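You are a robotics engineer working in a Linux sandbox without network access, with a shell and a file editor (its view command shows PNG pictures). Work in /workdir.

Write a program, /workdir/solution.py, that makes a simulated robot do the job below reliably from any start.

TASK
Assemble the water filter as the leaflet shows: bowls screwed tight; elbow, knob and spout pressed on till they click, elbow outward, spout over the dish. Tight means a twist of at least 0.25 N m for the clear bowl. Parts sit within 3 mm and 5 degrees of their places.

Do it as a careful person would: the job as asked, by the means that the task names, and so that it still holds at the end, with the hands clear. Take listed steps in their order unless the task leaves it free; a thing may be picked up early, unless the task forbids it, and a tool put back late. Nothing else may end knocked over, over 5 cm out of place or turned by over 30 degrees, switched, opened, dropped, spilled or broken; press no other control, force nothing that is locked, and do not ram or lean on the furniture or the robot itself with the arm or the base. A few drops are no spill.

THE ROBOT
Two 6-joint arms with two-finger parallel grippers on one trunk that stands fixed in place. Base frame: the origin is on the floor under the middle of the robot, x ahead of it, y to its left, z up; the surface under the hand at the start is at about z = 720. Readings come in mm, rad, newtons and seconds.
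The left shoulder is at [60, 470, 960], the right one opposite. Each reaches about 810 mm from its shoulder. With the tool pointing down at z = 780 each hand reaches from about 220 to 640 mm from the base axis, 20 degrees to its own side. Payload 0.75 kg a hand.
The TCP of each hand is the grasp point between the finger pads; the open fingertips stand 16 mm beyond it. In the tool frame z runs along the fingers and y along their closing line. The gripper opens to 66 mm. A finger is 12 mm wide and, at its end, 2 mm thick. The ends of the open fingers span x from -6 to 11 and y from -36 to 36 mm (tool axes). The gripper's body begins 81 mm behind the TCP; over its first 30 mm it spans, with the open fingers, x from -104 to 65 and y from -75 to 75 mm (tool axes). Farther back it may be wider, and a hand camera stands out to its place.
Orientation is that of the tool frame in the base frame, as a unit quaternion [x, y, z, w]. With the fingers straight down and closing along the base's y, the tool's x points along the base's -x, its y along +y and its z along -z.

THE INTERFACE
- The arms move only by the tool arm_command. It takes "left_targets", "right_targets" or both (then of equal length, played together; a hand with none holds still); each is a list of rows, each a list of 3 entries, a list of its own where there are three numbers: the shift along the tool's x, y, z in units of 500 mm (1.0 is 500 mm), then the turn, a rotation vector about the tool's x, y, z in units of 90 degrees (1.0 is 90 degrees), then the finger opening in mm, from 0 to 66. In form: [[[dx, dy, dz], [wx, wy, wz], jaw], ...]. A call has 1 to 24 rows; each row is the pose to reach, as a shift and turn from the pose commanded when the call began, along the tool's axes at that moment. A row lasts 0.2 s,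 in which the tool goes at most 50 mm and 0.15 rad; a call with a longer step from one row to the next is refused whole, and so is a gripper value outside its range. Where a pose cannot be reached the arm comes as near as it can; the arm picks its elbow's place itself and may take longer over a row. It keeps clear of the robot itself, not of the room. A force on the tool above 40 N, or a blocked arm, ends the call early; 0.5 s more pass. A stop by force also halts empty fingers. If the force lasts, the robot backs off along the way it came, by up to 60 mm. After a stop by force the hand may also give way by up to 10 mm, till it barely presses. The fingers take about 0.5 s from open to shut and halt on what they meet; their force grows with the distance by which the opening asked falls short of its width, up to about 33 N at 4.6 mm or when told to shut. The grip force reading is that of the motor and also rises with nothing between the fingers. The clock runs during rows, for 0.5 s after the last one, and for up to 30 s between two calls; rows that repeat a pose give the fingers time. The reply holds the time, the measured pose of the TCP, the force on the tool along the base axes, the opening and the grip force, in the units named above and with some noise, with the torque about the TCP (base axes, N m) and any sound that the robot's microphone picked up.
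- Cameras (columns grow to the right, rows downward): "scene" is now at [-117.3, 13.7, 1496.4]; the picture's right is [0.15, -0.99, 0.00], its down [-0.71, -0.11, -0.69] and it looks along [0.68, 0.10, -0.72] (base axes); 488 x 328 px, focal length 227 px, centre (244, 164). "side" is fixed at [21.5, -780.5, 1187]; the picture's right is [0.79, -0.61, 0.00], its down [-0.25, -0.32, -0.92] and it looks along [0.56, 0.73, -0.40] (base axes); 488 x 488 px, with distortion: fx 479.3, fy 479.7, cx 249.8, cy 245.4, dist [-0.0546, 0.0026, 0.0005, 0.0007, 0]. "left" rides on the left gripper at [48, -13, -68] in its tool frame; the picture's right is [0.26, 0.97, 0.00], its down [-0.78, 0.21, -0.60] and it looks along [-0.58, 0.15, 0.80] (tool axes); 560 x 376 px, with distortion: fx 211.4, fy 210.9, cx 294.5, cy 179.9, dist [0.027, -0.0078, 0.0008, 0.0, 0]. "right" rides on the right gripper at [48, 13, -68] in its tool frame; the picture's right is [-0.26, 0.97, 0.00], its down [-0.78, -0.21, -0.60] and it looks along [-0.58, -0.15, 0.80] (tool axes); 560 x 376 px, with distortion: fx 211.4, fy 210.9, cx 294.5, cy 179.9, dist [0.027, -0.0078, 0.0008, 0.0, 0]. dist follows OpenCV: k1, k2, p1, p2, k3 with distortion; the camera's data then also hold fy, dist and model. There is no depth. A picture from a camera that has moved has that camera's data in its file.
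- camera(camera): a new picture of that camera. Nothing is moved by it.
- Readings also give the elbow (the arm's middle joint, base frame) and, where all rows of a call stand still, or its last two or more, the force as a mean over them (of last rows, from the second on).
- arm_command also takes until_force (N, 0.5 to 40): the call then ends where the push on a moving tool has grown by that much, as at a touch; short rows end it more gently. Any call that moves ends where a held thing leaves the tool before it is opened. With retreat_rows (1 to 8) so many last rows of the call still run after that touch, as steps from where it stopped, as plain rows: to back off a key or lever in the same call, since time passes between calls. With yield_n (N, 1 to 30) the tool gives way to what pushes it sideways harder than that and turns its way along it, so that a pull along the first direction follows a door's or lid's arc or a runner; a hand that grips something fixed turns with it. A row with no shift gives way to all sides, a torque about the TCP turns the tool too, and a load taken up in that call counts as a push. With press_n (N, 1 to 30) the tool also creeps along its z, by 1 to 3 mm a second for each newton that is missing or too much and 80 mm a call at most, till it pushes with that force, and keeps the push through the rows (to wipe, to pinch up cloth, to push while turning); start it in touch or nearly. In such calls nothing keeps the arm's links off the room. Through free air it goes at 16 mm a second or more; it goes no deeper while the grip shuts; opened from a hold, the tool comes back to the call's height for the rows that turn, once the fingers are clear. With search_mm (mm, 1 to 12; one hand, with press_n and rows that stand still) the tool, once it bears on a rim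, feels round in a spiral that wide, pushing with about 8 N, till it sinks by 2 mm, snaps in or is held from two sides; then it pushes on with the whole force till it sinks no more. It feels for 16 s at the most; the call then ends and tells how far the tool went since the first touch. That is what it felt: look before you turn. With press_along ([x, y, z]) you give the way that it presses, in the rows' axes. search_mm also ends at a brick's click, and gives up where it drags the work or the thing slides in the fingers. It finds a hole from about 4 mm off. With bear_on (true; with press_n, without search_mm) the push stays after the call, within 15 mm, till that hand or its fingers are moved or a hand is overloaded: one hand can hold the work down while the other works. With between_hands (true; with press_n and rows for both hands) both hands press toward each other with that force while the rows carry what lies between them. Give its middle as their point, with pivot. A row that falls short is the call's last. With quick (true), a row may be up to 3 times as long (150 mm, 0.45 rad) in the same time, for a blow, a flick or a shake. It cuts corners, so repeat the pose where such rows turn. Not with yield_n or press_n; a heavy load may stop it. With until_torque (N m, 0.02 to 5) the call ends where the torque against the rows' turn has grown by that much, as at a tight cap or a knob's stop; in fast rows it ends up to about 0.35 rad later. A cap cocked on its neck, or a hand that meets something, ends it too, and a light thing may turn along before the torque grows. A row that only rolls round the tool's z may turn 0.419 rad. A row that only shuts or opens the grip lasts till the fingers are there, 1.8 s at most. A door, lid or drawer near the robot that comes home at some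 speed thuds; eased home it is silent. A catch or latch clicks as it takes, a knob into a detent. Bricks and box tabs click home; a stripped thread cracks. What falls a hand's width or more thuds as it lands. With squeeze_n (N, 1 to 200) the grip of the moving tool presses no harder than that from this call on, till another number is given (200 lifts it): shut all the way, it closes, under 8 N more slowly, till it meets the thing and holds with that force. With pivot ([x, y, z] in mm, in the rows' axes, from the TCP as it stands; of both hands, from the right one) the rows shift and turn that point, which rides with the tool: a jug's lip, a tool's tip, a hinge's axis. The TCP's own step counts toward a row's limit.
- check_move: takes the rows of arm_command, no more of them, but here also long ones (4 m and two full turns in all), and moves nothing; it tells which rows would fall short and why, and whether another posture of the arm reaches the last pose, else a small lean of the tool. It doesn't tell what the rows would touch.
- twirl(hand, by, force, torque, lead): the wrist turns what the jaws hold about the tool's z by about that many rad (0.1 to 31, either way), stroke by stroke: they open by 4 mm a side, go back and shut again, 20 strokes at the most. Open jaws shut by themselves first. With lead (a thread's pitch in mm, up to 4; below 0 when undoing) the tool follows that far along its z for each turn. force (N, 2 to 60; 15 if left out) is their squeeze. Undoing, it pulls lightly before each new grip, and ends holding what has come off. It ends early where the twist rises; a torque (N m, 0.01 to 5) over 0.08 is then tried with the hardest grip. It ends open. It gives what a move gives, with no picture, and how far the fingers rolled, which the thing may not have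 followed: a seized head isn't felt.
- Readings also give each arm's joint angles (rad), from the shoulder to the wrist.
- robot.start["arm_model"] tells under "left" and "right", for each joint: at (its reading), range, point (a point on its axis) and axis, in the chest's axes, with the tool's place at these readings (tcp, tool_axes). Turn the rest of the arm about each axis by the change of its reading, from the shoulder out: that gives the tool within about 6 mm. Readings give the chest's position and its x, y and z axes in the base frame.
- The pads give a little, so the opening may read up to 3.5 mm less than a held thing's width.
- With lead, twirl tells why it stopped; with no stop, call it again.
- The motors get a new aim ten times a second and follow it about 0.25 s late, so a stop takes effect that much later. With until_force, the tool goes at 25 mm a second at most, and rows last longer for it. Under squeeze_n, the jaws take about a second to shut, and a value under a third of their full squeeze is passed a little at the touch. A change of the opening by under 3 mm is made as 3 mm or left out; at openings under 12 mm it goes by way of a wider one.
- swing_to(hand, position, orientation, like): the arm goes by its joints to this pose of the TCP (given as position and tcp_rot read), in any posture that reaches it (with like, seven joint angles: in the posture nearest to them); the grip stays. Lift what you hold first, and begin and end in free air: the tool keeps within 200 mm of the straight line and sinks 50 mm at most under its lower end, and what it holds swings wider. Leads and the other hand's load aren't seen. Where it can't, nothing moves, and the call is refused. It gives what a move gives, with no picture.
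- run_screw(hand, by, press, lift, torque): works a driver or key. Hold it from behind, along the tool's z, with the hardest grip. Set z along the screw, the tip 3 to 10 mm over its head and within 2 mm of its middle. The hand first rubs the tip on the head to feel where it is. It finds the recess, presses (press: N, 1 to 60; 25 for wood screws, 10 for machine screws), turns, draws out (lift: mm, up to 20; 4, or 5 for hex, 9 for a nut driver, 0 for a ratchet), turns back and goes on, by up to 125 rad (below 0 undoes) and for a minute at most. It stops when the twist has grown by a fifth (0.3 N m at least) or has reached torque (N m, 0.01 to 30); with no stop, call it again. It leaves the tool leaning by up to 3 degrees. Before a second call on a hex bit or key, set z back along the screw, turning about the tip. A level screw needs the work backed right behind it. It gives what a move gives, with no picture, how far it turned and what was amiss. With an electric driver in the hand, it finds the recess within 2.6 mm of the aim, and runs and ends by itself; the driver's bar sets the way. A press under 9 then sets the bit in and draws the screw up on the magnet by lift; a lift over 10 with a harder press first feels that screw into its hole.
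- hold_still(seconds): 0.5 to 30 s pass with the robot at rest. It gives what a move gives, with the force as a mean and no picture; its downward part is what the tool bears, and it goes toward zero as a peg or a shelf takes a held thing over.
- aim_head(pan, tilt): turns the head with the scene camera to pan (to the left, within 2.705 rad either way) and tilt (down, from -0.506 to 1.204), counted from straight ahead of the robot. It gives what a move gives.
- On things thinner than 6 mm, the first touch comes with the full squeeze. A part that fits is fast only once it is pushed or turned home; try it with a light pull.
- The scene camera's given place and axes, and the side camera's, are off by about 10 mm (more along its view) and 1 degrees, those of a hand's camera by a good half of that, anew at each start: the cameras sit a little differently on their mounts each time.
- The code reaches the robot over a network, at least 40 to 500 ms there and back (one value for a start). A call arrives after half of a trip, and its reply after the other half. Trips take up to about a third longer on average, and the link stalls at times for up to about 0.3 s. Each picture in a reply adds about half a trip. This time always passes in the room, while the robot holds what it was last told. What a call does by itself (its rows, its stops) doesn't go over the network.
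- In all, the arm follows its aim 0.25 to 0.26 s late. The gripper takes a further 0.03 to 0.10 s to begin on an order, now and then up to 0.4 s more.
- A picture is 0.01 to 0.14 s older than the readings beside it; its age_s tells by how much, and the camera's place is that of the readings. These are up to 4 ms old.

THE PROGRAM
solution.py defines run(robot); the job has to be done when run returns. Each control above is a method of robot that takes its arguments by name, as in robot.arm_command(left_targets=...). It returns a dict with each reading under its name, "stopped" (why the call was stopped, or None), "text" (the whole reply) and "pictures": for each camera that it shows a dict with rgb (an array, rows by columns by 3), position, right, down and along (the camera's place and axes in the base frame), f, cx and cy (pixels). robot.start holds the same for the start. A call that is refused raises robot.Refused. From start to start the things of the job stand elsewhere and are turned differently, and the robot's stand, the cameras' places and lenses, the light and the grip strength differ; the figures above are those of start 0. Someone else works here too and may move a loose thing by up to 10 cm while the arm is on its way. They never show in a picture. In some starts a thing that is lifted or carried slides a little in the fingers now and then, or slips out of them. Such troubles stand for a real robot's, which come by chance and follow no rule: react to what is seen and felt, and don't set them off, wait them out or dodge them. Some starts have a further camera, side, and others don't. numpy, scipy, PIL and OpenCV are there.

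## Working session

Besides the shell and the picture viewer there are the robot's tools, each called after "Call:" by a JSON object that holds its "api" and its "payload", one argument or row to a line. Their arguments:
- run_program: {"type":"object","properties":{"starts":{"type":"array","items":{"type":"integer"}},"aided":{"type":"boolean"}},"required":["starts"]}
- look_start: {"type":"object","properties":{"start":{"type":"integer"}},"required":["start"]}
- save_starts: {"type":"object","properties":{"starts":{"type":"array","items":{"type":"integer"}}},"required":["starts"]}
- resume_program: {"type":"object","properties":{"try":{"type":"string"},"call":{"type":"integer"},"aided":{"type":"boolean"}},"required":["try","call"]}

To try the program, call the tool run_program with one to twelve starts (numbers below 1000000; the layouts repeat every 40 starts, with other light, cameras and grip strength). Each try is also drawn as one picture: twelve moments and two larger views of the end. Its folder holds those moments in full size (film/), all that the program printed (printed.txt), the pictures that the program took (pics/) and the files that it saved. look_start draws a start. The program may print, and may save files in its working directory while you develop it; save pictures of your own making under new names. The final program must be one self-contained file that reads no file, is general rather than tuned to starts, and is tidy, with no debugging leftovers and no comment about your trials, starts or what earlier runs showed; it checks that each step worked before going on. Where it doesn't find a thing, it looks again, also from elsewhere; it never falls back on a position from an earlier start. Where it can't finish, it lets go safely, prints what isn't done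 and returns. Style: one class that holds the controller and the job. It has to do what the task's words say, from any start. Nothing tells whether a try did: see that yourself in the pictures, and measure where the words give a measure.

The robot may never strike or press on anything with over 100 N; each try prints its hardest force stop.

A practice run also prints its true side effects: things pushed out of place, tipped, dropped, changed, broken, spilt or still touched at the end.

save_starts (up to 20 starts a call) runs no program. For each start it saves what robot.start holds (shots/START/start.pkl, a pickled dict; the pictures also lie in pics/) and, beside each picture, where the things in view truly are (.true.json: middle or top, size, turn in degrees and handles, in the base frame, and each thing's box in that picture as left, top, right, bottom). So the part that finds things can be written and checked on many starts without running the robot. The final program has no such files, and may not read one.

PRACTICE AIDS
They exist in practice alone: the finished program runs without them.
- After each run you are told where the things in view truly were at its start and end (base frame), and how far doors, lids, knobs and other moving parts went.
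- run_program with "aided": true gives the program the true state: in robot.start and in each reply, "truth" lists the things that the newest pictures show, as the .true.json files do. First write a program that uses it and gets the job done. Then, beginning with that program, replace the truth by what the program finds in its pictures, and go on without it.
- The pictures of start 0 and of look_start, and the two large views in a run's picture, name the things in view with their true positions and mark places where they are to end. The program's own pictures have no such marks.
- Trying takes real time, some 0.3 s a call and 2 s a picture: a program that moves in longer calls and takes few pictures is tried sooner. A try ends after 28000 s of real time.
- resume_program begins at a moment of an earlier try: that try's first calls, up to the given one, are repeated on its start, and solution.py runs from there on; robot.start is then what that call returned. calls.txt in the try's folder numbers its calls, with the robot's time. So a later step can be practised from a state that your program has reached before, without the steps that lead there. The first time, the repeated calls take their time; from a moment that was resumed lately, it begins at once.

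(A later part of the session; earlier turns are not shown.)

```bash
cd /workdir && cat dev/src/e_find.py dev/src/f_plan.py
```

```text
    # ------------------------------------------------------------ finding things

    def named(self, name):
        return [thing for thing in self.things if thing.name == name]

    @staticmethod
    def nearest_views(views, room, pose, count=4):
        """The views that show most of a thing, from closest by."""
        points = carry(pose, room.balls[:, :3])
        worth = [visibility(view, points) ** 2 / norm(view.pose[:3, 3] - points.mean(0)) for view in views]
        return [views[i] for i in np.argsort(worth)[::-1][:count] if worth[i] > 0] or views[:1]

    def may_rest(self, thing, pose, slack):
        """Whether this place is not taken by anything else."""
        kind = thing.kind
        if min(norm((carry(pose, kind.middle) - arm.root)[:2]) for arm in self.arms) > 800 and thing.name != 'leaflet':
            return False
        for other in self.things:
            if other is not thing and other.pose is not None:
                apart = 100 if {thing.name, other.name} == {'rack', 'stand'} else 25 * (other.name == thing.name)
                if norm(carry(other.pose, other.kind.middle) - carry(pose, kind.middle)) < apart:
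                    return False
        cores = [foot + axis * length / 2 for foot, axis, length, _, bore in kind.room.rounds if not bore]
        points = carry(pose, np.vstack([kind.room.balls[:, :3], kind.probes[0][2]] + cores))
        points[:, 2] = np.maximum(points[:, 2], TABLE)
        return self.gaps(points, 0, self.obstacles([thing])).min() > -slack

    def candidates(self, thing, views, table, count):
        """Fits of a thing at its likeliest places, the best first."""
        kind, found, results = thing.kind, [], []
        for rest in kind.rests:
            step = 360 if kind.symmetric and rest[2, 2] > 0.99 else 4 if np.ptp(kind.room.balls[:, :3]) > 130 else 15
            spots = match(table, kind, rest, np.radians(np.arange(0, 360, step)), 4 + count, self.table)
            found += best_of([(score, pose) for score, pose in best_of(spots, 32) if self.may_rest(thing, pose, 10)], 2 + 4 * count)
        found = best_of(found, 6 + 6 * count)
        if thing.name == 'spout':
            found += [(0.6, stand.pose @ ON_STAND) for stand in self.named('stand') if stand.pose is not None]
        for score, pose in found:
            near = self.nearest_views(views, kind.room, pose)
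            leeway = dict(spout=6, elbow=5, ring=4).get(thing.name, 1.5)
            result = self.refit(near, thing, pose, (10, leeway), (leeway, 10), (7, 5, 3, 2))
            result = self.refit(near, thing, result.pose, (10, leeway), (leeway, 10), (4, 3, 2))
            result.probed = score
            result.worth = result.count / (result.count / max(result.share, 0.01) + 15) + 0.5 * score
            results.append(result)
        return sorted(results, key=lambda result: -result.worth)

    def locate(self, things, views, table):
        """Seeks these things on a chart of the views. Those not found are left without a pose."""
        for thing in things:
            thing.pose = None
        for name in KINDS:
            wanted = [thing for thing in things if thing.name == name]
            for result in self.candidates(wanted[0], views, table, len(wanted)) if wanted else ():
                if wanted and result.share > 0.42 and result.worth > 0.68 and self.may_rest(wanted[0], result.pose, 5):
                    self.note('found', name, result.worth, result.probed, result.share, untwist(result.pose))
                    wanted.pop(0).pose = result.pose

    def viewpoints(self, arm, targets, count, away=(170, 260)):
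        """Free and widely differing postures from which the hand's camera sees these targets."""
        targets = targets[self.random.integers(len(targets), size=900)]
        heading, tilt, roll, away = self.random.uniform((-1.0, -0.1, -1.2, away[0]), (1.0, 0.7, 1.2, away[1]), (900, 4)).T
        heading += np.arctan2(*(targets - arm.root).T[1::-1])
        q = self.solve(arm, pointing(targets, heading, tilt, roll) @ shift(away[:, None] * -Z))
        q = q[((q > LOW + 0.1) & (q < HIGH - 0.1)).all(1) & (np.abs(q[:, 5]) < 1.9) & (self.body_gap(arm, q) > 20)]
        q = q[(self.clearance(arm, q, self.swept_balls(arm), self.obstacles() + self.unseen) > 20) & (self.tool(arm, q)[:, 2, 3] > TABLE + 140)]
        tour = [q[np.argmin(norm(q - np.median(q, 0)))]] if len(q) else []
        while 0 < len(tour) < count:
            tour.append(q[np.argmax(norm((q[:, None] - tour) * [3, 2, 2, 1, 1.5, 0.7]).min(1))])
        return tour

    def views_of(self, place, count, scatter=0.0, away=(170, 260)):
        """Views of a place by the hand on its side."""
        arm = min(self.arms, key=lambda arm: norm(arm.root - place))
        arm.jaw, views = 66.0, []
        for q in self.viewpoints(arm, place + circle(scatter, 0), count, away):
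            self.travel(arm, q)
            views.append(self.look(arm))
        return views

    def survey(self, things, views=None):
        """Seeks these things on the whole table, in new views as long as any is missing."""
        for _ in range(3):
            views = views or [view for arm in self.arms for view in self.overview(arm, 1.0)]
            table = chart(views)
            self.table = table_top(table) if self.table is None else self.table
            self.locate(things, views, table)
            things, views = [thing for thing in things if thing.pose is None], None
            if not things:
                return

    def seek(self, thing):
        """Finds a thing again that is no longer where it was, close by or else anywhere."""
        if thing.pose is not None:
            place = np.r_[carry(thing.pose, thing.kind.middle)[:2], TABLE + 20]
            views = self.views_of(place, 4, 50, (200, 280))
            self.locate([thing], views, chart(views, place[:2] - 240, place[:2] + 240))
        if thing.pose is None:
            self.survey([thing])

    # ------------------------------------------------------------ planning

    def obstacles(self, without=()):
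        """The room and pose of all that stands about."""
        things = [(thing.kind.room, thing.pose) for thing in self.things
                  if thing.pose is not None and not any(thing is other for other in without)]
        return [(BASE.room, self.base), (BODY, np.eye(4))] + things

    @staticmethod
    def gaps(points, radii, obstacles):
        """The gap between each ball and the nearest obstacle, up to 30 mm."""
        gap = np.minimum(points[..., 2] - TABLE - radii, 30)
        radii, (x, y, z) = np.broadcast_to(radii, gap.shape), np.moveaxis(points, -1, 0).copy()
        reach = radii + 30
        for room, pose in obstacles:
            corners, pad = carry(pose, room.balls[:, :3]), room.balls[:, 3].max() + 2
            low, high = corners.min(0) - pad, corners.max(0) + pad
            near = (z - reach < high[2]) & (y + reach > low[1]) & (y - reach < high[1]) & (x + reach > low[0]) & (x - reach < high[0])
            if near.any():
                gap[near] = np.minimum(gap[near], distance(room, carry(inv(pose), points[near])) - radii[near])
        return gap

    def clearance(self, arm, q, balls, obstacles):
        """The least gap around the forearm and the balls that ride with the tool, for each posture."""
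        frames = links(arm.root + arm.errors[:3], q + arm.errors[3:9])
        points = np.concatenate([carry(frames[-1], balls[:, :3]), carry(frames[2], np.outer((-50, -110, -170), Z))], -2)
        return self.gaps(points, np.r_[balls[:, 3], 40, 40, 40], obstacles).min(-1)

    def swept_balls(self, arm):
        balls = hand_balls(arm.side, min(arm.jaw, 66) if arm.load is None else arm.load.width)
        if arm.load is None:
            return balls
        load = arm.load.thing.kind.room.balls
        return np.r_[balls, np.c_[carry(arm.load.pose, load[:, :3]), load[:, 3]]]

    @staticmethod
    def body_gap(arm, q):
        """How much nearer to its body the robot would let the hand come, roughly."""
        x, _, z = np.moveaxis(carry(links(arm.root, q)[-1], BODY_GUARD[:, :3]), -1, 0)
        return (np.hypot(np.maximum(x - 152, 0), np.maximum(np.abs(z - 800) - 12, 0)) - BODY_GUARD[:, 3]).min(-1)

    def strain(self, arm, q):
        """A cost that grows as a posture nears the arm's limits or the robot's body."""
        room, gap = np.minimum(q - LOW, HIGH - q), self.body_gap(arm, q)
        cost = 2 * (np.maximum(1 - room / [0.3, 0.2, 0.45, 0.4, 0.35, 0.8], 0) ** 2).sum(-1) + 0.03 * (q[..., 3] ** 2 + q[..., 5] ** 2)
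        cost += 10 * np.maximum(0.75 - q[..., 2], 0) + 0.3 * np.maximum(15 - gap, 0)
        return np.where((room.min(-1) > 0) & (gap > -14), cost, np.inf)

    def route(self, arm, goal):
        """A fine path in joint space that keeps clear of everything, through random waypoints if need be.

        Away from its ends it stays above the loose parts, since any of them may have been moved.
        """
        ends, balls = np.array([self.joints(arm), goal]), self.swept_balls(arm)
        obstacles, lever = self.obstacles([arm.load.thing] if arm.load else []) + self.unseen, [600, 600, 500, 200, 280, 110]

        def room(q):
            height = (carry(self.tool(arm, q), balls[:, :3])[..., 2] - balls[:, 3]).min(-1) - TABLE
            return np.c_[self.clearance(arm, q, balls, obstacles), self.body_gap(arm, q), height]

        spread = self.random.uniform([-0.2, -0.6, -0.35, -0.2, -0.35, -0.2], [0.2, 0, 0.35, 0.2, 0.35, 0.2], (80, 6))
        share = np.clip(self.random.uniform(-0.7, 1.7, (80, 1)), 0, 1)
        nodes = ends[0] + share * (ends[1] - ends[0]) + spread * self.random.uniform(0.2, 1, (80, 1))
        rises = np.arange(1, 7)[:, None, None]
        raised = [ends + rises * [0, -0.08, 0, 0, 0.04, 0], self.solve(arm, shift(rises * 30 * Z) @ self.tool(arm, ends))]
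        nodes = np.clip(np.r_[np.reshape(raised, (-1, 6)), nodes], LOW, HIGH)
        nodes, at_ends = np.r_[ends, [arm.home], nodes[(room(nodes) > [20, 20, 115]).all(1)]], room(ends) - [1, 1, 8]
        for widening in np.array([(0.1, 0.1, 0.45), (0.05, 0.05, 0.2), (0.02, 0.02, 0.05)]):
            lengths, checked = norm((nodes[:, None] - nodes) * lever) + 60, set()

            def is_free(leg, path):
                away = norm((path[:, None] - ends) * lever)[..., None]
                if leg in checked or (room(path) >= np.minimum((at_ends + away * widening).min(1), [18, 18, 110])).all():
                    checked.add(leg)
                    return True
                lengths[leg] = lengths[leg[::-1]] = 0
                return False

            for _ in range(250):
                total, before = dijkstra(lengths, indices=1, return_predecessors=True)
                if not np.isfinite(total[0]):
                    break
                stops = [0]
                while stops[-1] != 1:
                    stops.append(before[stops[-1]])
                legs = {leg: np.linspace(*nodes[list(leg)], int(lengths[leg] / 12)) for leg in zip(stops, stops[1:])}
                if all(map(is_free, legs, legs.values())):
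                    return np.concatenate(list(legs.values()))
        raise Trouble('there is no free way for the arm')

    def travel(self, arm, goal):
        """Goes to a posture through free air, the other arm out of the way."""
        for other in self.arms:
            if other is not arm and norm(self.joints(other) - other.home) > 0.15:
                self.follow(other, self.route(other, other.home), afresh=not other.adrift)
                self.swing(other, other.home)
        self.follow(arm, self.route(arm, goal), 30 if arm.load else 42, afresh=not arm.adrift)

    def pose_costs(self, arm, T, width, rise, others):
        """What it costs to bring the open hand to each pose along its fingers, and to raise it from there."""
        q = self.solve(arm, np.stack([T, T @ shift(-STAND_OFF / 2 * Z), T @ shift(-STAND_OFF * Z), shift(rise * Z) @ T]))
        cost = self.strain(arm, q).max(0) + np.where(np.abs(q - q[0]).max((0, -1)) > 1.0, np.inf, 0) + 0.6 * (1 + T[:, 2, 2])
        for stage in range(4):
            live = np.isfinite(cost)
            gap = self.clearance(arm, q[stage, live], hand_balls(arm.side, opening_for(width)), others)
            cost[live] += np.where(gap < 1.2, np.inf, (stage == 0) * 3 / np.maximum(gap, 1))
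        return cost

    def handling_costs(self, arm, kind, poses, rise, others, cant=UPRIGHT, any_yaw=False):
        """For each pose of a thing and each hold on it, a cost and the tool's pose. A round thing is held from its best side."""
        T = poses[:, None, None] @ spin(2, AROUND if kind.symmetric or any_yaw else [0.0]) @ cant @ kind.holds[:, None]
        cost = np.where(T[..., 2, 2] < 0.2, (self.self_collisions(arm, kind) + kind.penalties / 2)[:, None], np.inf)
        for width in np.unique(kind.widths):
            live = np.argwhere(np.isfinite(cost) & (kind.widths[:, None] == width))
            for batch in (tuple(live[first:first + 3000].T) for first in range(0, len(live), 3000)):
                cost[batch] += self.pose_costs(arm, T[batch], width, rise, others)
        return cost.min(2), np.take_along_axis(T, cost.argmin(2)[..., None, None, None], 2)[:, :, 0]

    @staticmethod
    def self_collisions(arm, kind):
        """Infinite for the holds in which the open hand would touch the thing itself."""
        balls = np.array([hand_balls(arm.side, opening_for(width)) for width in kind.widths])
        gaps = [distance(kind.room, carry(kind.holds @ shift(-back * Z), balls[..., :3])) - balls[..., 3] for back in (0, 15, 30)]
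        return np.where(np.min(gaps, (0, 2)) < 2, np.inf, 0)

    def stopovers(self, thing, others):
        """Poses in which a thing can be set down to be taken anew, at roomy places that both hands reach well."""
        kind = thing.kind
        places = block(np.arange(200, 700, 12.0), np.arange(-500, 500, 12.0), TABLE + 3)
        room = np.min([distance(other, carry(inv(pose), places)) for other, pose in others] + [inside(self.table, places) - 12], 0)
        room[room < np.abs(kind.room.balls[:, 1]).max() + 16] = -np.inf
        away, sites = np.array([norm(places - arm.root) for arm in self.arms]), []
        own = np.abs(away[norm(thing.pose[:3, 3] - [arm.root for arm in self.arms]).argmin()] - 450)
        for cost in 4 * [away.max(0) - 3 * np.minimum(room, 60), own - 4 * np.minimum(room, 100), away.max(0) - 4 * np.minimum(room, 100)]:
            best = np.argmin(np.where(room > 0, cost, np.inf))
            if room[best] > 0:
                sites.append(places[best] - 3 * Z)
                room[norm(places - places[best]) < 70] = -np.inf
        poses = [np.zeros((0, 4, 4))]
        for rest in kind.rests[:2 if thing.name == 'spout' else 3]:
            upright = rest[2, 2] > 0.9
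            if upright or abs(thing.pose[2, 2]) < 0.5 and (kind.symmetric or rest[2, 1] * thing.pose[2, 1] > 0):
                yaws = spin(2, [0.0] if upright and kind.symmetric else AROUND[::2])
                poses += [shift(site) @ yaws @ shift(-carry(rest, kind.middle) * [1, 1, 0]) @ rest for site in sites[:9 if len(yaws) > 1 and thing.name != 'spout' else None]]
        poses = np.concatenate(poses)
        points = carry(poses, kind.room.balls[:, :3])
        free = (self.gaps(points + 20 * Z, 16, [(other, shift(20 * Z) @ pose) for other, pose in others]) > 0) & (inside(self.table, points) > 20)
        return poses[free.all(1)]

    def plan(self, thing, seat, later=None, early=False):
        """The next move of a thing toward its seat: the arm, the hold, and where it is taken and put.

        later holds the obstacles as they will be at the thing's turn. An early move is made before they are there.
        Where there is no better way, the fingertips may graze what the thing lies on.
        """
        kind, now = thing.kind, self.obstacles([thing])
        later, balls = later or now, kind.room.balls

        def options(*task):
            return [np.stack(part) for part in zip(*(self.handling_costs(arm, kind, *task) for arm in self.arms))]

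        sunk = max(TABLE - (carry(thing.pose, balls[:, :3])[:, 2] - balls[:, 3]).min(), 0)
        for graze in (0, 2, 4):
            poses = np.array([shift((sunk + graze) * Z) @ thing.pose, shift(kind.drop * Z) @ self.base @ seat])
            take, take_at = options(poses[:1], self.lift_for(thing), now if early else later)
            take += graze
            if take.min() < 6:
                break
        for arm, tool in thing.tried:
            take[int(arm.side < 0)] += 3 * (norm(untwist(inv(tool) @ take_at[int(arm.side < 0), 0]) / [150, 150, 150, 1, 1, 1]) < 0.3)
        put, put_at = options(poses[1:], kind.rise - kind.drop, later, spin(0, HOOK * (thing.name == 'ring')), thing.name == 'spout')
        put[..., (kind.widths < 15) & (thing.name == 'spout')] = np.inf
        for arm, cost in zip(self.arms, put):
            _, y, z = carry(inv(arm.mount) @ inv(kind.holds), np.zeros(3)).T
            cost += 4 * np.clip((np.abs(y) / np.maximum(z, 1) - 0.45) / 0.3, 0, 1)
        costs = first = np.concatenate([take, put + (np.inf if early else 0)], 1)
        if (early or (take + put).min() > REGRASP + 1.5) and thing.name != 'ring':
            poses = np.r_[poses, self.stopovers(thing, now + later if early else later)]
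            costs = np.concatenate([take + np.inf, put, options(poses[2:], LIFT, later)[0]], 1)
            via, via_at = options(shift(3 * Z) @ poses[2:], LIFT, now if early else later)
            first, put_at = np.concatenate([first, via], 1), np.concatenate([put_at, via_at], 1)
        legs = np.array([(take + first).min((0, 2))] + [(costs[:, i, None] + costs).min((0, 2)) for i in range(1, len(poses))]) + REGRASP
        total, before = dijkstra(np.where(np.isfinite(legs), legs, 0).T, indices=1, return_predecessors=True)
        if not np.isfinite(total[0]):
            return NS(cost=np.inf)
        to = before[0]
        side, hold = np.unravel_index((take[:, 0] + first[:, to]).argmin(), take[:, 0].shape)
        return NS(cost=total[0] - REGRASP, thing=thing, arm=self.arms[side], width=kind.widths[hold], seat=seat, grip=inv(poses[0]) @ take_at[side, 0, hold],
                  put=put_at[side, to - 1, hold], stopover=None if to == 1 else poses[to], leg=legs[0, to] - REGRASP)

    def plan_turn(self, thing):
        """The arm, the hold and the yaws by which a part that stands on its peg is best turned toward its place."""
        kind, seat, moves = ON_PEG[thing.name], self.base @ thing.seat, []
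        yaw = yaw_of(inv(seat) @ thing.pose)
        for end in [yaw] if kind.symmetric else [0, np.copysign(2 * np.pi, yaw)]:
            yaws = np.linspace(yaw, end, int(abs(yaw - end) / 0.2) + 2)
            to_do = np.where(yaws == end, 0, np.where(np.abs(yaws - yaw) > 0.4, REGRASP + 2 * np.abs(yaws - end), np.inf))
            for arm in self.arms:
                cost, tools = self.handling_costs(arm, kind, seat @ spin(2, yaws), 10, self.obstacles([thing]))
                cost = np.maximum.accumulate(cost) + to_do[:, None] + abs(yaw - end) / 3 + 6 * thing.pressed * (kind.holds[:, 2, 3] > 90)
                last, hold = np.unravel_index(cost.argmin(), cost.shape)
                moves.append(NS(cost=cost.min(), thing=thing, arm=arm, width=kind.widths[hold], grip=inv(seat @ spin(2, yaw)) @ tools[0, hold],
                                yaws=yaws[:last + 1], arrives=yaws[last] == end))
        move = min(moves, key=lambda move: move.cost)
        if not np.isfinite(move.cost):
            raise Trouble(f'no hand can press the {thing.name} on')
        return move

    def lift_for(self, thing):
        """How far a thing has to go straight up to be clear."""
        return max(thing.kind.rise, LIFT) if distance(BASE.room, (inv(self.base) @ thing.pose)[:3, 3]) < 8 else LIFT

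    def best_pose(self, poses, costs, opening, thing):
        """The arm and the one of these tool poses that are best for working on a thing from above."""
        options = []
        for arm in self.arms:
            q = self.solve(arm, shift(np.outer((0, LIFT), Z))[:, None] @ poses)
            gap = self.clearance(arm, q, hand_balls(arm.side, opening), self.obstacles([thing])).min(0)
            options += zip(costs + self.strain(arm, q).max(0) + np.where(gap < 1, np.inf, 3 / np.maximum(gap, 1)), [arm] * len(poses), poses)
        cost, arm, pose = min(options, key=lambda option: option[0])
        if not np.isfinite(cost):
            raise Trouble(f'no hand can get at the {thing.name}')
        return arm, pose

    def stroke_for(self, bowl):
        """The arm and the tool's poses, seen from the seat, for a long stroke round a bowl with the hand as upright as can be."""
        tilts, options = np.radians(np.arange(-35, 36, 7)), []
        T = spin(2, -np.radians(np.arange(0, 500, 10))) @ (pointing(80 * Z, 0, tilts) @ shift(-8 * Z))[:, None]
        for arm in self.arms:
            q = self.solve(arm, shift(np.outer((0, 35), Z))[:, None, None] @ self.base @ bowl.seat @ T)
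            gap = self.clearance(arm, q, hand_balls(arm.side, 66), self.obstacles([bowl])).min(0)
            cost = self.strain(arm, q).max(0) + 4 * np.abs(tilts)[:, None] + np.where(gap < 4, np.inf, 3 / np.maximum(gap, 1))
            for count in (14, 11, 8, 5):
                worst = np.lib.stride_tricks.sliding_window_view(cost, count, 1).max(-1) + 10 / count
                tilt, first = np.unravel_index(worst.argmin(), worst.shape)
                options.append((worst.min(), arm, T[tilt, first:first + count]))
        cost, arm, stroke = min(options, key=lambda option: option[0])
        if not np.isfinite(cost):
            raise Trouble('no hand can turn the bowl')
        self.note('stroke', arm.name, cost, len(stroke), np.degrees(angle(stroke[0, :3, 2], -Z)))
        return arm, stroke
```

```bash
cd /workdir && cat dev/src/g_handle.py
```

```text
    # ------------------------------------------------------------ taking and putting

    def screens(self, thing):
        """The shapes that may hide a thing, or the base, from a camera."""
        near = [(other.kind.form, other.pose) for other in self.things
                if other is not thing and other.pose is not None and other.name != 'ring']
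        return near + ([(BASE.form, self.base)] if thing else [])

    def refit(self, views, thing, guess, mm, degrees, reaches):
        """Fits a resting thing that may be off by mm sideways and upward, and by degrees of tilt and yaw."""
        known = belief(np.repeat(mm, (2, 1)), np.repeat(degrees, (2, 1)), inv(guess) @ shift(guess[:3, 3]))
        return fit(views, thing.kind.form, guess, known, reaches, self.screens(thing))

    def grip(self, move):
        """Looks at a thing from ever closer and grips it."""
        arm, thing, hold = move.arm, move.thing, move.grip
        arm.jaw, thing.in_doubt = opening_for(move.width), True
        height, tilt = dict(spout=(1.3, 1), elbow=(1.5, 4), ring=(4, 4)).get(thing.name, (1.5, 1.5))
        self.travel(arm, self.solve(arm, thing.pose @ hold @ shift(-STAND_OFF * Z)))
        for back, slide, reaches in ((25, 10, (14, 8, 5, 3, 2)), (0, 3, (6, 3, 2))):
            view = self.look(arm)
            result = self.refit([view], thing, thing.pose, (slide if thing.seat is None else 1.5, height), (tilt, slide), reaches)
            self.note('close', thing.name, result.share, result.count, untwist(inv(thing.pose) @ result.pose) * [1, 1, 1, 57, 57, 57], view=view, fits=[result])
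            if result.share < thing.kind.clarity:
                raise Trouble(f'the {thing.name} is not where it was')
            thing.pose = result.pose
            if back:
                self.glide(arm, thing.pose @ hold @ shift(-back * Z))
        goal = thing.pose @ hold
        goal[2, 3] += max(TABLE + 1 - carry(goal, hand_balls(arm.side, arm.jaw)[:, :3])[:, 2].min(), 0)
        try:
            self.arrive(arm, goal, 8 * Z, goal[:3, 2], 0.9)
        except OutOfReach:
            if norm((self.tool(arm) - goal)[:3, 3]) > move.width / 3:
                raise
        self.set_jaw(arm, 0, squeeze_n=200)
        self.note('gripped', self.reading(arm, 'width'), self.reading(arm, 'grasp_force'))
        if not max(move.width - 7, 1.5) < self.reading(arm, 'width') < move.width + 1.8:
            raise Trouble(f'the fingers missed the {thing.name}')
        pose = inv(self.tool(arm)) @ thing.pose
        pose[1, 3] -= carry(pose @ hold, PAD)[1]
        arm.load = NS(thing=thing, pose=pose, width=move.width, origin=thing.pose)

    def check_load(self, arm):
        """Sees how the load sits between the pads, where it may have slid or swung."""
        load, view = arm.load, self.look(arm)
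        if not max(load.width - 7, 1.5) < view.width < load.width + 4:
            raise Trouble(f'the {load.thing.name} has slipped')
        guess, pads = view.tool @ load.pose, inv(load.pose) @ shift(PAD)
        known = belief((3, 0.4, 3), (4 if load.thing.name == 'spout' else 1.5, 5, 1.5), pads)
        result = max((fit([view], load.thing.kind.form, guess, known, reaches) for reaches in ((4, 3, 2), (16, 9, 5, 3, 2))),
                     key=lambda result: result.count)
        self.note('held', load.thing.name, result.share, result.count, untwist(inv(guess) @ result.pose) * [1, 1, 1, 57, 57, 57], self.reading(arm, 'width'), view=view, fits=[result])
        if result.share > load.thing.kind.clarity:
            load.pose = inv(view.tool) @ result.pose
        load.thing.pose = view.tool @ load.pose
        return view

    def track_base(self, *views):
        """Follows the base, which slides under a light push, and all that sits on it. Returns its pose as the views have it."""
        result = fit(views, BASE.form, self.base, belief((4, 4, 2), (0.4, 0.4, 0.8)), (10, 6, 3, 2), self.screens(None))
        in_sight = sum(len(edges.points) for edges in result.edges)
        if len(views) == 1 and (in_sight < 25 or in_sight < 90 and 0.25 < result.share < 0.7):
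            self.note('weak base', in_sight, result.share)
            return self.base
        if result.share < 0.7:
            starts = [*self.base @ shift(circle(16, 0, 6))] + ([self.spot_base(views)] if len(views) > 1 else [])
            results = [fit(views, BASE.form, start, belief((15, 15, 2), (0.4, 0.4, 4)), (24, 16, 10, 6, 3, 2), self.screens(None)) for start in starts]
            result = max([result] + [other for other in results if other.count > 35], key=lambda result: result.merit)
        self.note('base', result.share, result.count, untwist(inv(self.base) @ result.pose) * [1, 1, 1, 57, 57, 57], view=views[0], fits=[result])
        if result.share < 0.5:
            raise Trouble('the base is not where it was')
        before, self.base = self.base, shift([*result.pose[:2, 3], TABLE]) @ spin(2, yaw_of(result.pose))
        for thing in self.things:
            if thing.seat is not None:
                thing.pose = self.base @ inv(before) @ thing.pose
        return result.pose

    def hover(self, move):
        """Brings the load over where it is to go, and returns the tool pose that would put it there."""
        arm, kind, to_seat = move.arm, move.thing.kind, move.stopover is None
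        place = self.base @ move.seat if to_seat else move.stopover
        if kind.symmetric or to_seat and move.thing.name == 'spout':
            place = frame(place[:3, 3], place[:3, 2], (move.put @ arm.load.pose)[:3, 0])
        seat, above = inv(self.base) @ place, shift((kind.rise if to_seat else LIFT) * Z)
        self.travel(arm, self.solve(arm, above @ place @ inv(arm.load.pose)))
        view = self.check_load(arm)
        goal = (self.track_base(view) @ seat if to_seat else place) @ inv(arm.load.pose)
        self.glide(arm, above @ goal)
        return goal

    def back_off(self, arm, way):
        self.glide(arm, shift(way) @ self.tool(arm))
        self.swing(arm, self.joints(arm))

    def release(self, arm):
        load, arm.load = arm.load, None
        load.thing.pose = self.tool(arm) @ load.pose
        self.set_jaw(arm, opening_for(load.width))
        self.back_off(arm, -STAND_OFF * self.tool(arm)[:3, 2])

    def set_down(self, arm, goal):
        """Lowers the load till it bears, and lets go."""
        self.arrive(arm, shift(8 * Z) @ goal, arm.load.pose[:3, 3], -Z, 2)
        self.press(arm, 2, 6)
        self.release(arm)

    def lower_in(self, move):
        """Lowers the load into its seat or onto its peg, feeling round for it if it stops on the rim."""
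        arm, kind = move.arm, move.thing.kind
        top_heavy, entered = move.thing.name == 'spout', kind.drop + max(kind.mouth / 2, 4)
        for _ in range(3):
            goal = self.hover(move)
            self.arrive(arm, shift((kind.mouth + 7) * Z) @ goal, arm.load.pose[:3, 3], -Z)
            for force, options, enough in ((4, {}, 4 if top_heavy else entered), (8 if top_heavy else 4, dict(search_mm=4), entered)):
                self.press(arm, force, 10 if top_heavy else 7, **options)
                height = (self.tool(arm) @ arm.load.pose - goal @ arm.load.pose)[2, 3]
                self.note('lowered', move.thing.name, untwist(inv(goal @ arm.load.pose) @ self.tool(arm) @ arm.load.pose) * [1, 1, 1, 57, 57, 57], self.reading(arm, 'wrist_force'), self.reply['stopped'])
                if height < enough:
                    return
            self.back_off(arm, (kind.rise - height) * Z)
        raise Trouble(f'the {move.thing.name} does not go into its seat')

    # ------------------------------------------------------------ the joints of the filter

    def hook_ring(self, move):
        """Hooks the ring's far side over the neck, draws it snug, levels it and lets it fall."""
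        arm, goal = move.arm, self.hover(move)
        centre = (goal @ arm.load.pose)[:3, 3]
        held = unit((carry(goal, PAD) - centre) * [1, 1, 0])
        far = frame(centre - 25 * held, Z, held)
        stages = [far @ shift([-slack, 0, NECK_TOP - DECK + height]) @ spin(1, -tilt) @ inv(far) @ goal
                  for tilt, height, slack in ((HOOK, 5, 2.5), (HOOK, -4.5, 2.5), (HOOK, -4.5, -3), (0.62 * HOOK, -6, -4))]
        self.arrive(arm, stages[0], arm.load.pose[:3, 3], -Z)
        for stage in stages[1:]:
            self.glide(arm, stage, 3)
            self.note('hook', untwist(inv(far) @ self.tool(arm) @ inv(goal) @ far) * [1, 1, 1, 57, 57, 57] - [0, 0, NECK_TOP - DECK, 0, 0, 0], self.reading(arm, 'wrist_force'))
        self.relax(arm)
        arm.load = None
        self.set_jaw(arm, 16)
        self.back_off(arm, LIFT * Z)

    def wipe_ring(self, ring, pose):
        """Wipes the high side of a cocked ring off the neck's rim with the shut fingertips."""
        out = unit(-pose[:3, 2] * [1, 1, 0])
        spot = frame(ring.pose[:3, 3] + 25.5 * out + (NECK_TOP - DECK + 8) * Z, Z, out)
        lean, aside, roll = np.radians(mesh((-10, 0, 10, 20, 30), (-30, -15, 0, 15, 30), (0, 180)))
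        poses = spot @ spin(0, aside) @ pointing(np.zeros(3), 0, lean, roll) @ shift(-TIP)
        arm, tool = self.best_pose(poses, 3 * np.abs(aside) + 6 * np.abs(lean - 0.1), 0, ring)
        arm.jaw, base = 0.0, self.base
        self.travel(arm, self.solve(arm, shift(30 * Z) @ tool))
        self.arrive(arm, self.track_base(self.look(arm)) @ inv(base) @ tool, TIP, -Z)
        self.press(arm, 3, 4)
        self.note('wipe', carry(inv(spot) @ self.tool(arm), TIP), self.reading(arm, 'wrist_force'))
        self.press(arm, 3, 8, aside=6 * out)
        self.note('wipe', carry(inv(spot) @ self.tool(arm), TIP), self.reading(arm, 'wrist_force'))
        self.back_off(arm, LIFT * Z + 4 * out)

    def press_home(self, thing):
        """Takes a part that stands on its peg, turns it toward its place and, once there, presses it on."""
        move = self.plan_turn(thing)
        self.note('turn', move.arm.name, move.cost, np.degrees(move.yaws[[0, -1]]), np.degrees(angle((thing.pose @ move.grip)[:3, 2], -Z)), move.arrives)
        self.grip(move)
        arm, load = move.arm, move.arm.load
        load.origin, eased = None, shift((thing.pose[2, 3] - TABLE - DECK + 3) * Z)
        if not (thing.pressed and abs(move.yaws[0]) < 0.2):
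            yaws = spin(2, np.linspace(*move.yaws[[0, -1]], 5 * len(move.yaws)))
            self.follow(arm, self.solve(arm, eased @ self.base @ thing.seat @ yaws @ inv(load.pose)), 10)
            if move.arrives:
                seat = self.track_base(self.check_load(arm)) @ thing.seat @ yaws[-1]
                self.settle(arm, eased @ seat @ inv(load.pose), PAD, Z, 1.2)
        if move.arrives:
            self.press(arm, 4, 4)
            self.note('lowered', thing.name, untwist(inv(self.base @ thing.seat) @ self.tool(arm) @ load.pose) * [1, 1, 1, 57, 57, 57], self.reading(arm, 'wrist_force'))
            thing.fast, thing.pressed = self.push_till_click(arm, load.pose[:3, 3]), thing.name == 'spout'
        self.release(arm)
        thing.in_doubt = False

    def screw(self, bowl):
        """Runs a bowl down its thread, stroke by stroke, and tightens it. The light grip slips at the thread's end."""
        arm, stroke = self.stroke_for(bowl)
        arm.jaw, turned = 66.0, 0.0
        self.travel(arm, self.solve(arm, shift(35 * Z) @ self.base @ bowl.seat @ stroke[0]))
        sinking = shift(np.outer(np.linspace(0, 1 + PITCH * len(stroke) / 36, len(stroke)), -Z))
        while turned < 5:
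            seat = self.track_base(self.look(arm)) @ bowl.seat
            self.glide(arm, seat @ stroke[0], 8)
            self.settle(arm, seat @ stroke[0], 8 * Z, Z, 1.2)
            self.set_jaw(arm, 0, squeeze_n=12)
            if not 45 < self.reading(arm, 'width') < 56:
                self.set_jaw(arm, 66)
                break
            stopped = self.follow(arm, self.solve(arm, seat @ sinking @ stroke)[1:], until_torque=0.14)
            count = norm(untwist(inv(seat @ stroke) @ self.tool(arm))[:, 3:]).argmin()
            turned += max(count, 1) / 36
            self.note('stroke', turned, self.twist_felt(arm), self.reading(arm, 'wrist_force'), self.reading(arm, 'width'), bool(stopped))
            bowl.fast = bool(stopped or self.twist_felt(arm) > 0.2) and self.tighten(arm)
            self.set_jaw(arm, 66)
            if bowl.fast:
                break
            self.follow(arm, self.solve(arm, seat @ stroke[count::-1]))
        self.back_off(arm, LIFT * Z)

    def tighten(self, arm):
        """Rolls the wrist on in small steps with the full grip. Tells whether the twist rose far enough."""
        self.set_jaw(arm, 0, squeeze_n=200)
        for _ in range(30):
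            before = self.twist_felt(arm)
            step = np.clip(0.8 * GIVE[5] * (TIGHT + 0.06 - before), 0.002, 0.012)
            self.send(arm, np.tile(arm.aim + [0, 0, 0, 0, 0, step], (3, 1)))
            self.note('tighten', self.twist_felt(arm), self.joints(arm)[5] * 57)
            if before + self.twist_felt(arm) > 2 * TIGHT:
                return True
        return False

    def inspect(self, thing):
        """Sees how a thing lies at its seat, from several sides unless the first look is good.

        Tells whether it is in its place, and its pose if it is there at all.
        """
        views, kind = [self.look(self.last_arm)], thing.kind
        starts, known = [UPRIGHT], belief((1, 1, 4), (1.5, 1.5, 10))
        if thing.name == 'ring':
            starts, known = [UPRIGHT, *spin(2, AROUND[::2]) @ shift([26.5, 0, 2]) @ spin(1, 0.3) @ shift([-27, 0, -2])], belief(1, 1.5)
        elif not kind.symmetric:
            turns = [0] if thing.fast else np.radians(np.arange(-24, 25, 8))
            starts = spin(2, yaw_of(inv(self.base @ thing.seat) @ thing.pose) + turns)
        for again in (False, True):
            if again:
                views = self.views_of(carry(thing.pose, kind.middle), 3, away=np.add((130, 190), kind.middle[2] / 2))
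            seat = self.track_base(*views) @ thing.seat
            result = max((fit(views, kind.form, seat @ start, known, (6, 4, 3, 2), self.screens(thing)) for start in starts), key=lambda result: result.merit)
            error = untwist(inv(seat) @ result.pose)
            self.note('inspect', thing.name, result.share, result.count, error * [1, 1, 1, 57, 57, 57], view=views[0], fits=[result])
            seen = result.share > kind.clarity and result.count > 15
            seated = seen and norm(error[:3]) < 2.5 and norm(error[3:5 if kind.symmetric else 6]) < np.radians(4)
            if seated or again:
                return seated, result.pose if seen else None

    # ------------------------------------------------------------ the job

    def carry_out(self, move):
        """Takes a thing and leaves it in its seat or at a stopover."""
        arm, thing = move.arm, move.thing
        self.note('move', thing.name, arm.name, move.cost, move.leg, np.degrees(angle((thing.pose @ move.grip)[:3, 2], -Z)), np.degrees(angle(move.put[:3, 2], -Z)), move.width, move.stopover is None)
        thing.tried.append((arm, thing.pose @ move.grip))
        self.grip(move)
        self.glide(arm, shift(self.lift_for(thing) * Z) @ self.tool(arm))
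        self.check_load(arm)
        if move.stopover is not None:
            self.set_down(arm, self.hover(move))
            thing.pose = move.stopover
        else:
            if thing.name == 'ring':
                self.hook_ring(move)
            else:
                self.lower_in(move)
                thing.fast = thing.name in ('elbow', 'knob') and self.push_till_click(arm, arm.load.pose[:3, 3])
                self.release(arm)
            seat = self.base @ move.seat
            thing.seat, thing.pose = move.seat, seat if thing.kind.symmetric else frame(seat[:3, 3], Z, thing.pose[:3, 0])
        thing.in_doubt = False

    def finish(self, thing):
        """Works on a thing that was left in its seat. Tells whether it is done; if it has to be taken anew, it loses its seat."""
        if thing.name == 'bowl' and not thing.fast:
            self.screw(thing)
        seated, pose = self.inspect(thing)
        if thing.fast or seated and thing.name not in PRESS_FITS + ('bowl',):
            if not seated:
                print(f'The {thing.name} is fast, but does not look quite in its place.')
            return True
        if pose is None:
            thing.seat, thing.in_doubt = None, True
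        elif thing.name == 'ring':
            self.wipe_ring(thing, pose)
        elif thing.name in PRESS_FITS:
            thing.pose = pose
            self.press_home(thing)
        else:
            thing.seat, thing.pose = None, pose
        return False

    def free_hands(self):
        """Puts back what a hand still carries, and draws the hands out from among the parts."""
        for arm in self.arms:
            if arm.load and arm.load.origin is not None and self.reading(arm, 'width') > 1.5:
                goal = arm.load.origin @ inv(arm.load.pose)
                self.travel(arm, self.solve(arm, shift(LIFT * Z) @ goal))
                self.set_down(arm, goal)
            arm.load = None
            if self.tool(arm)[2, 3] < TABLE + 190:
                self.set_jaw(arm, opening_for(self.reading(arm, 'width')))
                self.back_off(arm, 15 * Z - 30 * self.tool(arm)[:3, 2])

    def recover(self):
        """Frees the hands after a mishap, and finds the base and all that is in doubt."""
        self.free_hands()
        self.track_base(*self.views_of(self.base[:3, 3], 3, 80, (220, 300)))
        for thing in self.things:
            if thing.in_doubt and thing.seat is None:
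                self.seek(thing)
            thing.in_doubt = False

    def persist(self, attempt, *arguments):
        """Repeats an attempt till it tells of success, setting things right after each mishap."""
        mishaps = []
        for _ in range(16):
            try:
                if self.things and mishaps or any(thing.in_doubt for thing in self.things):
                    self.recover()
                if attempt(*arguments):
                    return
                mishaps = []
            except (Trouble, self.robot.Refused) as mishap:
                self.note('trouble', mishap, loud=True)
                mishaps.append(mishap)
                if len(mishaps) > 5:
                    break
        raise Trouble(mishaps[-1] if mishaps else 'it would not go')

    def loose(self, name):
        """The parts of a kind that are still to be fitted, as far as they can be found."""
        things = [thing for thing in self.named(name) if thing.seat is None]
        if all(thing.pose is None for thing in things):
            self.survey(things)
        if all(thing.pose is None for thing in things):
            raise Trouble(f'the {name} is nowhere to be seen')
        return [thing for thing in things if thing.pose is not None]

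    def fit_part(self, name, seat):
        """Takes a step of the leaflet one stage on. Tells whether it is done."""
        for thing in self.things:
            if thing.seat is seat:
                return self.finish(thing)
        move = min((self.plan(thing, seat) for thing in self.loose(name)), key=lambda move: move.cost)
        if not np.isfinite(move.cost):
            raise Trouble(f'no hand can bring the {name} to its seat')
        self.carry_out(move)
        return False

    def clear_early(self, thing):
        """Moves a part that the growing filter would shut in to a roomier place, while it can still be reached."""
        if thing.pose is None or distance(BASE.room, carry(inv(self.base) @ thing.pose, thing.kind.middle)) > 130:
            return True
        turn = max(index for index, (name, _) in enumerate(STEPS) if name == thing.name)
        gone = [thing] + [other for name, _ in STEPS[:turn] for other in self.named(name)]
        later = self.obstacles(gone) + [(KINDS[name].room, self.base @ seat) for name, seat in STEPS[:turn]]
        cost = self.plan(thing, STEPS[turn][1], later).cost
        move = self.plan(thing, STEPS[turn][1], later, early=True) if cost > 4.5 else None
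        if move and move.cost < cost - 1:
            self.carry_out(move)
        return True

    def prepare(self):
        """Calibrates the arms and finds all that stands on the table."""
        views = self.calibrate()
        self.things = [NS(name=name, kind=KINDS[name], pose=None, seat=None, fast=False, pressed=False, in_doubt=False, tried=[])
                       for name in [*KINDS] + 2 * ['ring', 'bowl']]
        self.survey(self.things, views)
        self.unseen = []
        return True

    def withdraw(self):
        """Sets down what a hand still carries and takes both hands clear."""
        with suppress(Trouble, self.robot.Refused):
            self.free_hands()
        for arm in self.arms:
            with suppress(Trouble, self.robot.Refused):
                self.travel(arm, arm.home)

    def assemble(self):
        """Does the leaflet's steps in their order, as far as they can be done."""
        to_do = list(STEPS)
        try:
            self.persist(self.prepare)
            for thing in self.things:
                if thing.name not in ('leaflet', 'stand', 'rack', 'ring'):
                    self.persist(self.clear_early, thing)
            while to_do:
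                self.persist(self.fit_part, *to_do[0])
                to_do.pop(0)
            print('The filter is assembled.')
        except Trouble as trouble:
            print(f'Stopped: {trouble}. Not fitted: {", ".join(name for name, _ in to_do)}.')
        self.withdraw()


def run(robot):
    FilterAssembly(robot).assemble()
```

```bash
cd /workdir && cat dev/harness.py; cat solution.py
```

```text
import pickle,time,os,sys,copy,traceback
from show import *
import job
class Counted:
    def __init__(s,robot,n=0): s.r=robot; s.n=n; s.start=robot.start; s.Refused=robot.Refused; s.truth=robot.start.get('truth'); s.log=[]; s.pic=None; s.wait=0
    def __getattr__(s,name):
        f=getattr(s.r,name)
        def call(**kw):
            t=time.time(); r=f(**kw); s.n+=1; s.wait+=time.time()-t
            if r.get('truth'): s.truth=r['truth']
            if name=='camera': s.pic=r['pictures'][kw['camera']]
            else:
                o={k:(len(v) if k.endswith('targets') else np.round(v,2).tolist() if isinstance(v,(list,float)) else v) for k,v in kw.items()}
                with open('calls_dev.txt','a') as g: g.write(f"#{s.n} {name} {o} :: {r['text']}\n".replace('\n',' | ')+'\n')
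            return r
        return call
def fmt(w):
    if isinstance(w,(float,np.floating)): return f'{w:.2f}'
    if isinstance(w,np.ndarray): return '['+' '.join(f'{x:.1f}' if abs(x)>=3 else f'{x:.2f}' for x in w.ravel())+']'
    return str(w)
class Dev(job.FilterAssembly):
    def __init__(s,robot,resume=None):
        s.t0=time.time()
        if not resume: super().__init__(Counted(robot))
        else:
            s.robot=Counted(robot)
            st=pickle.load(open(f'/workdir/runs/{resume[0]}/state{resume[1]}.pkl','rb')); s.__dict__.update(st); s.robot.n=resume[1]
    def note(s,*words,view=None,fits=(),loud=False):
        if view is not None and hasattr(view,'arm'):
            with open('notes.pkl','ab') as f: pickle.dump(dict(n=s.robot.n,words=words,arm=view.arm.name,mount=view.arm.mount,pose=view.pose,tool=view.tool,width=view.width,table=s.tables[view.arm.name],fit=fits[0].pose if fits else None,base=s.base,things=[(t.name,t.pose) for t in s.things],truth=view.truth,png=cv2.imencode('.png',view.raw['rgb'])[1],cam={k:v for k,v in view.raw.items() if k!='rgb'}),f)
        line=f'#{s.robot.n} '+' '.join(fmt(w) for w in words)
        with open('log.txt','a') as f: f.write(line+'\n')
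        if loud: print(line)
        if view is not None:
            os.makedirs('ov',exist_ok=True); im=draw(view,fits,2)
            cv2.imwrite(f"ov/{s.robot.n:04d}_{words[0].split()[0]}.jpg",(im[::-1,::-1] if hasattr(view,'arm') else im)[...,::-1],[1,92])
    def follow(s,arm,path,*a,**k):
        q0,aim0,tr0=s.joints(arm),arm.aim.copy(),arm.trend.copy(); r=super().follow(arm,path,*a,**k)
        with open('servo.pkl','ab') as f: pickle.dump(dict(n=s.robot.n,arm=arm.name,q0=q0,goal=path[-1],q1=s.joints(arm),aim0=aim0,aim1=arm.aim,tr0=tr0,tr1=arm.trend,k=k,stop=r,adrift=arm.adrift,F=s.reading(arm,'wrist_force')),f)
        return r
    def look(s,c):
        v=super().look(c); v.raw=s.robot.pic; v.truth=s.robot.truth; return v
    def say(s,*w,**k): s.note(*w,loud=True,**k)
    def checkpoint(s,tag=''):
        pickle.dump({k:v for k,v in s.__dict__.items() if k not in('robot','t0','reply') and not callable(v)}|dict(reply={k:v for k,v in s.reply.items() if k!='pictures'}),open(f'state{s.robot.n}.pkl','wb')); s.note('checkpoint',tag)
    def keep(s,view,tag=''):
        "save a view for offline work"
        d=NS(picture=view.raw,table=s.tables[view.arm.name if hasattr(view,'arm') else 'scene'],pose=view.pose,tag=tag,n=s.robot.n,truth=view.truth,base=s.base,
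             **(dict(arm=view.arm.name,mount=view.arm.mount,q=view.q,width=view.width) if hasattr(view,'arm') else {}))
        with open('views.pkl','ab') as f: pickle.dump(d,f)
    def true(s,name):
        return [t for t in s.robot.start['truth'] if name in t['name']]
    def done(s): print(f'calls {s.robot.n} real {time.time()-s.t0:.0f}s cpu {time.process_time():.0f}s sim {s.reply["clock"]} mem {__import__("resource").getrusage(0).ru_maxrss//1000}')
def load_views(run):
    out=[]
    with open(f'/workdir/runs/{run}/views.pkl','rb') as f:
        while True:
            try: d=pickle.load(f)
            except EOFError: return out
            V=make_view(d.picture,d.table); V.__dict__.update({k:v for k,v in d.__dict__.items() if k!='picture'}); V.raw=d.picture['rgb']
            if hasattr(d,'mount'): mask_fingers(V,d.mount,d.width)
            out.append(V)
NAMEMAP={'red seal ring':'ring','sediment candle':'sediment','carbon candle':'carbon','ceramic candle':'ceramic','drip dish':'dish','drip grid':'grid','clear bowl':'bowl','blue inlet elbow':'elbow','green knob':'knob','chrome spout':'spout'}
def resume(robot,run,n):
    J=Dev(robot,(run,n)); J.reply=robot.start
    for t in J.things:
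        t.kind=KINDS[t.name]
        for k,v in dict(fast=False,pressed=False,in_doubt=False,tried=[]).items(): t.__dict__.setdefault(k,v)
        if t.seat is not None: t.seat=min((s for n,s in STEPS if n==t.name),key=lambda s:norm((s-t.seat).ravel()))
    return J
def state(J,a,tag=''):
    r=J.reply; J.say(tag,'tcp',J.tool(a)[:3,3]-J.base[:3,3],*(['load',untwist(inv(J.base@a.load.thing.seat)@J.tool(a)@a.load.pose)*[1,1,1,57,57,57]] if a.load else []),'F',J.reading(a,'wrist_force'),'M',J.reading(a,'moment'),'w',J.reading(a,'width'),J.reading(a,'grasp_force'),
        ' | '.join(l for l in r['text'].split('\n') if not l.startswith(('left','right','chest','head','clock','stops so'))))
def rel(J,names):
    "truth of the things in the newest picture, relative to the base's origin"
    b=[t for t in J.robot.truth if 'base' in t['name']]
    if not b: return 'no base'
    b=b[0]; B=shift([*b['centre'][:2],720])@spin(2,np.radians(b['yaw']+90))
    return f"base {b['centre'][:2]} {b['yaw']} "+' '.join(f"{t['name'].split()[-1]}{carry(inv(B),np.array(t['centre'])).round().astype(int).tolist()} y{t['yaw']:.0f} t{t['tilt']}" for t in J.robot.truth if any(n in t['name'] for n in names) and norm(carry(inv(B),np.array(t['centre']))[:1])<45 and abs(carry(inv(B),np.array(t['centre']))[1])<230)
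def guarded(f):
    def run(robot):
        try: f(robot)
        except Exception as e:
            tb=traceback.extract_tb(e.__traceback__); print('EXC',repr(e)[:200],' < '.join(f'{t.name}:{t.lineno}' for t in tb[::-1][:6]))
    return run

def whole(J,first=0,last=99):
    try:
        if not J.things:
            J.persist(J.prepare); J.checkpoint('surveyed')
            for t in J.things:
                if t.name not in ('leaflet','stand','rack','ring'): J.persist(J.clear_early,t)
            J.checkpoint('cleared')
        for k,(name,seat) in list(enumerate(STEPS))[first:last]:
            J.persist(J.fit_part,name,seat); J.note('truth',rel(J,[name])); J.checkpoint(f'step {k+1}')
    except Trouble as e: print('GAVE UP',e)
    finally: J.done()
    J.withdraw()
import sys; sys.path.insert(0,'/workdir/dev')
from harness import *
@guarded
def run(robot):
    J=resume(robot,'033_start145',93)
    sp=J.named('spout')[0]; seat=STEPS[13][1]
    move=J.plan(sp,seat); arm=move.arm
    J.grip(move); J.glide(arm,shift(40*Z)@J.tool(arm)); true=arm.load.pose.copy()
    def tr():
        J.look(arm); t=[t for t in J.robot.truth if 'spout' in t['name']][0]; b=[t for t in J.robot.truth if 'base' in t['name']]
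        e=carry(J.tool(arm),PAD)-carry(goal,PAD)
        return f"z{t['centre'][2]-828:.0f} t{t['tilt']} pad({e@way:.1f},{e@np.cross(Z,way):.1f},{e[2]:.1f})"+(f" b{b[0]['centre'][:2]}" if b else '')
    J.check_load=lambda arm:J.look(arm)
    def rock(deg,force,n=7):
        foot=shift(carry(arm.load.pose,7*Z)); sign=-np.sign(J.tool(arm)[2,0])
        a=sign*np.radians(deg)*np.r_[np.linspace(0,1,n)[1:],np.linspace(1,0,n)[1:],0]
        aims=joints_for(arm.root,links(arm.root,arm.aim)[-1]@foot@spin(1,a)@inv(foot))
        T=J.tool(arm); print('tilts',np.degrees(angle(T[:3,2],-Z)).round(),np.degrees(angle((T@spin(1,a.max()+a.min()))[:3,2],-Z)).round(),end=' ')
        J.send(arm,aims,press_n=force,press_along=(-T[2,:3]).tolist()); arm.adrift=True
    for tilt,dx,dy in ((10,0,0),(-10,0,0),(12,1,0),(-12,-1,0),(0,-3,0),(9,2,2),(-9,-2,-2),(0,3,0)):
        arm.load.pose=shift(PAD)@spin(1,np.radians(tilt))@shift(-PAD)@true
        goal=J.hover(move); way=unit(goal[:3,2]*[1,1,0]); out=[]
        J.arrive(arm,shift(21*Z+dx*way+dy*np.cross(Z,way))@goal,arm.load.pose[:3,3],-Z); out.append(tr())
        J.press(arm,4,10); out.append('P '+tr()); h=(J.tool(arm)-goal)[2,3]
        if h>7: J.press(arm,4,10,search_mm=4); out.append('S '+tr())
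        if (J.tool(arm)-goal)[2,3]>9: J.say(tilt,dx,dy,'missed',out[-1]); J.back_off(arm,15*Z); continue
        rock(18,6); out.append('R '+tr()); F=J.reading(arm,'wrist_force')
        J.swing(arm,J.joints(arm)); J.set_jaw(arm,31,3); out.append('O '+tr()); J.set_jaw(arm,0,squeeze_n=200)
        true=inv(J.tool(arm))@frame(J.base[:3,3]*0+(J.base@seat)[:3,3]+Z,Z,(J.tool(arm)@true)[:3,0])
        J.say(tilt,dx,dy,' | '.join(o.split(' b')[0] for o in out),out[-1].split(' b')[-1],F)
        J.back_off(arm,30*Z)
```

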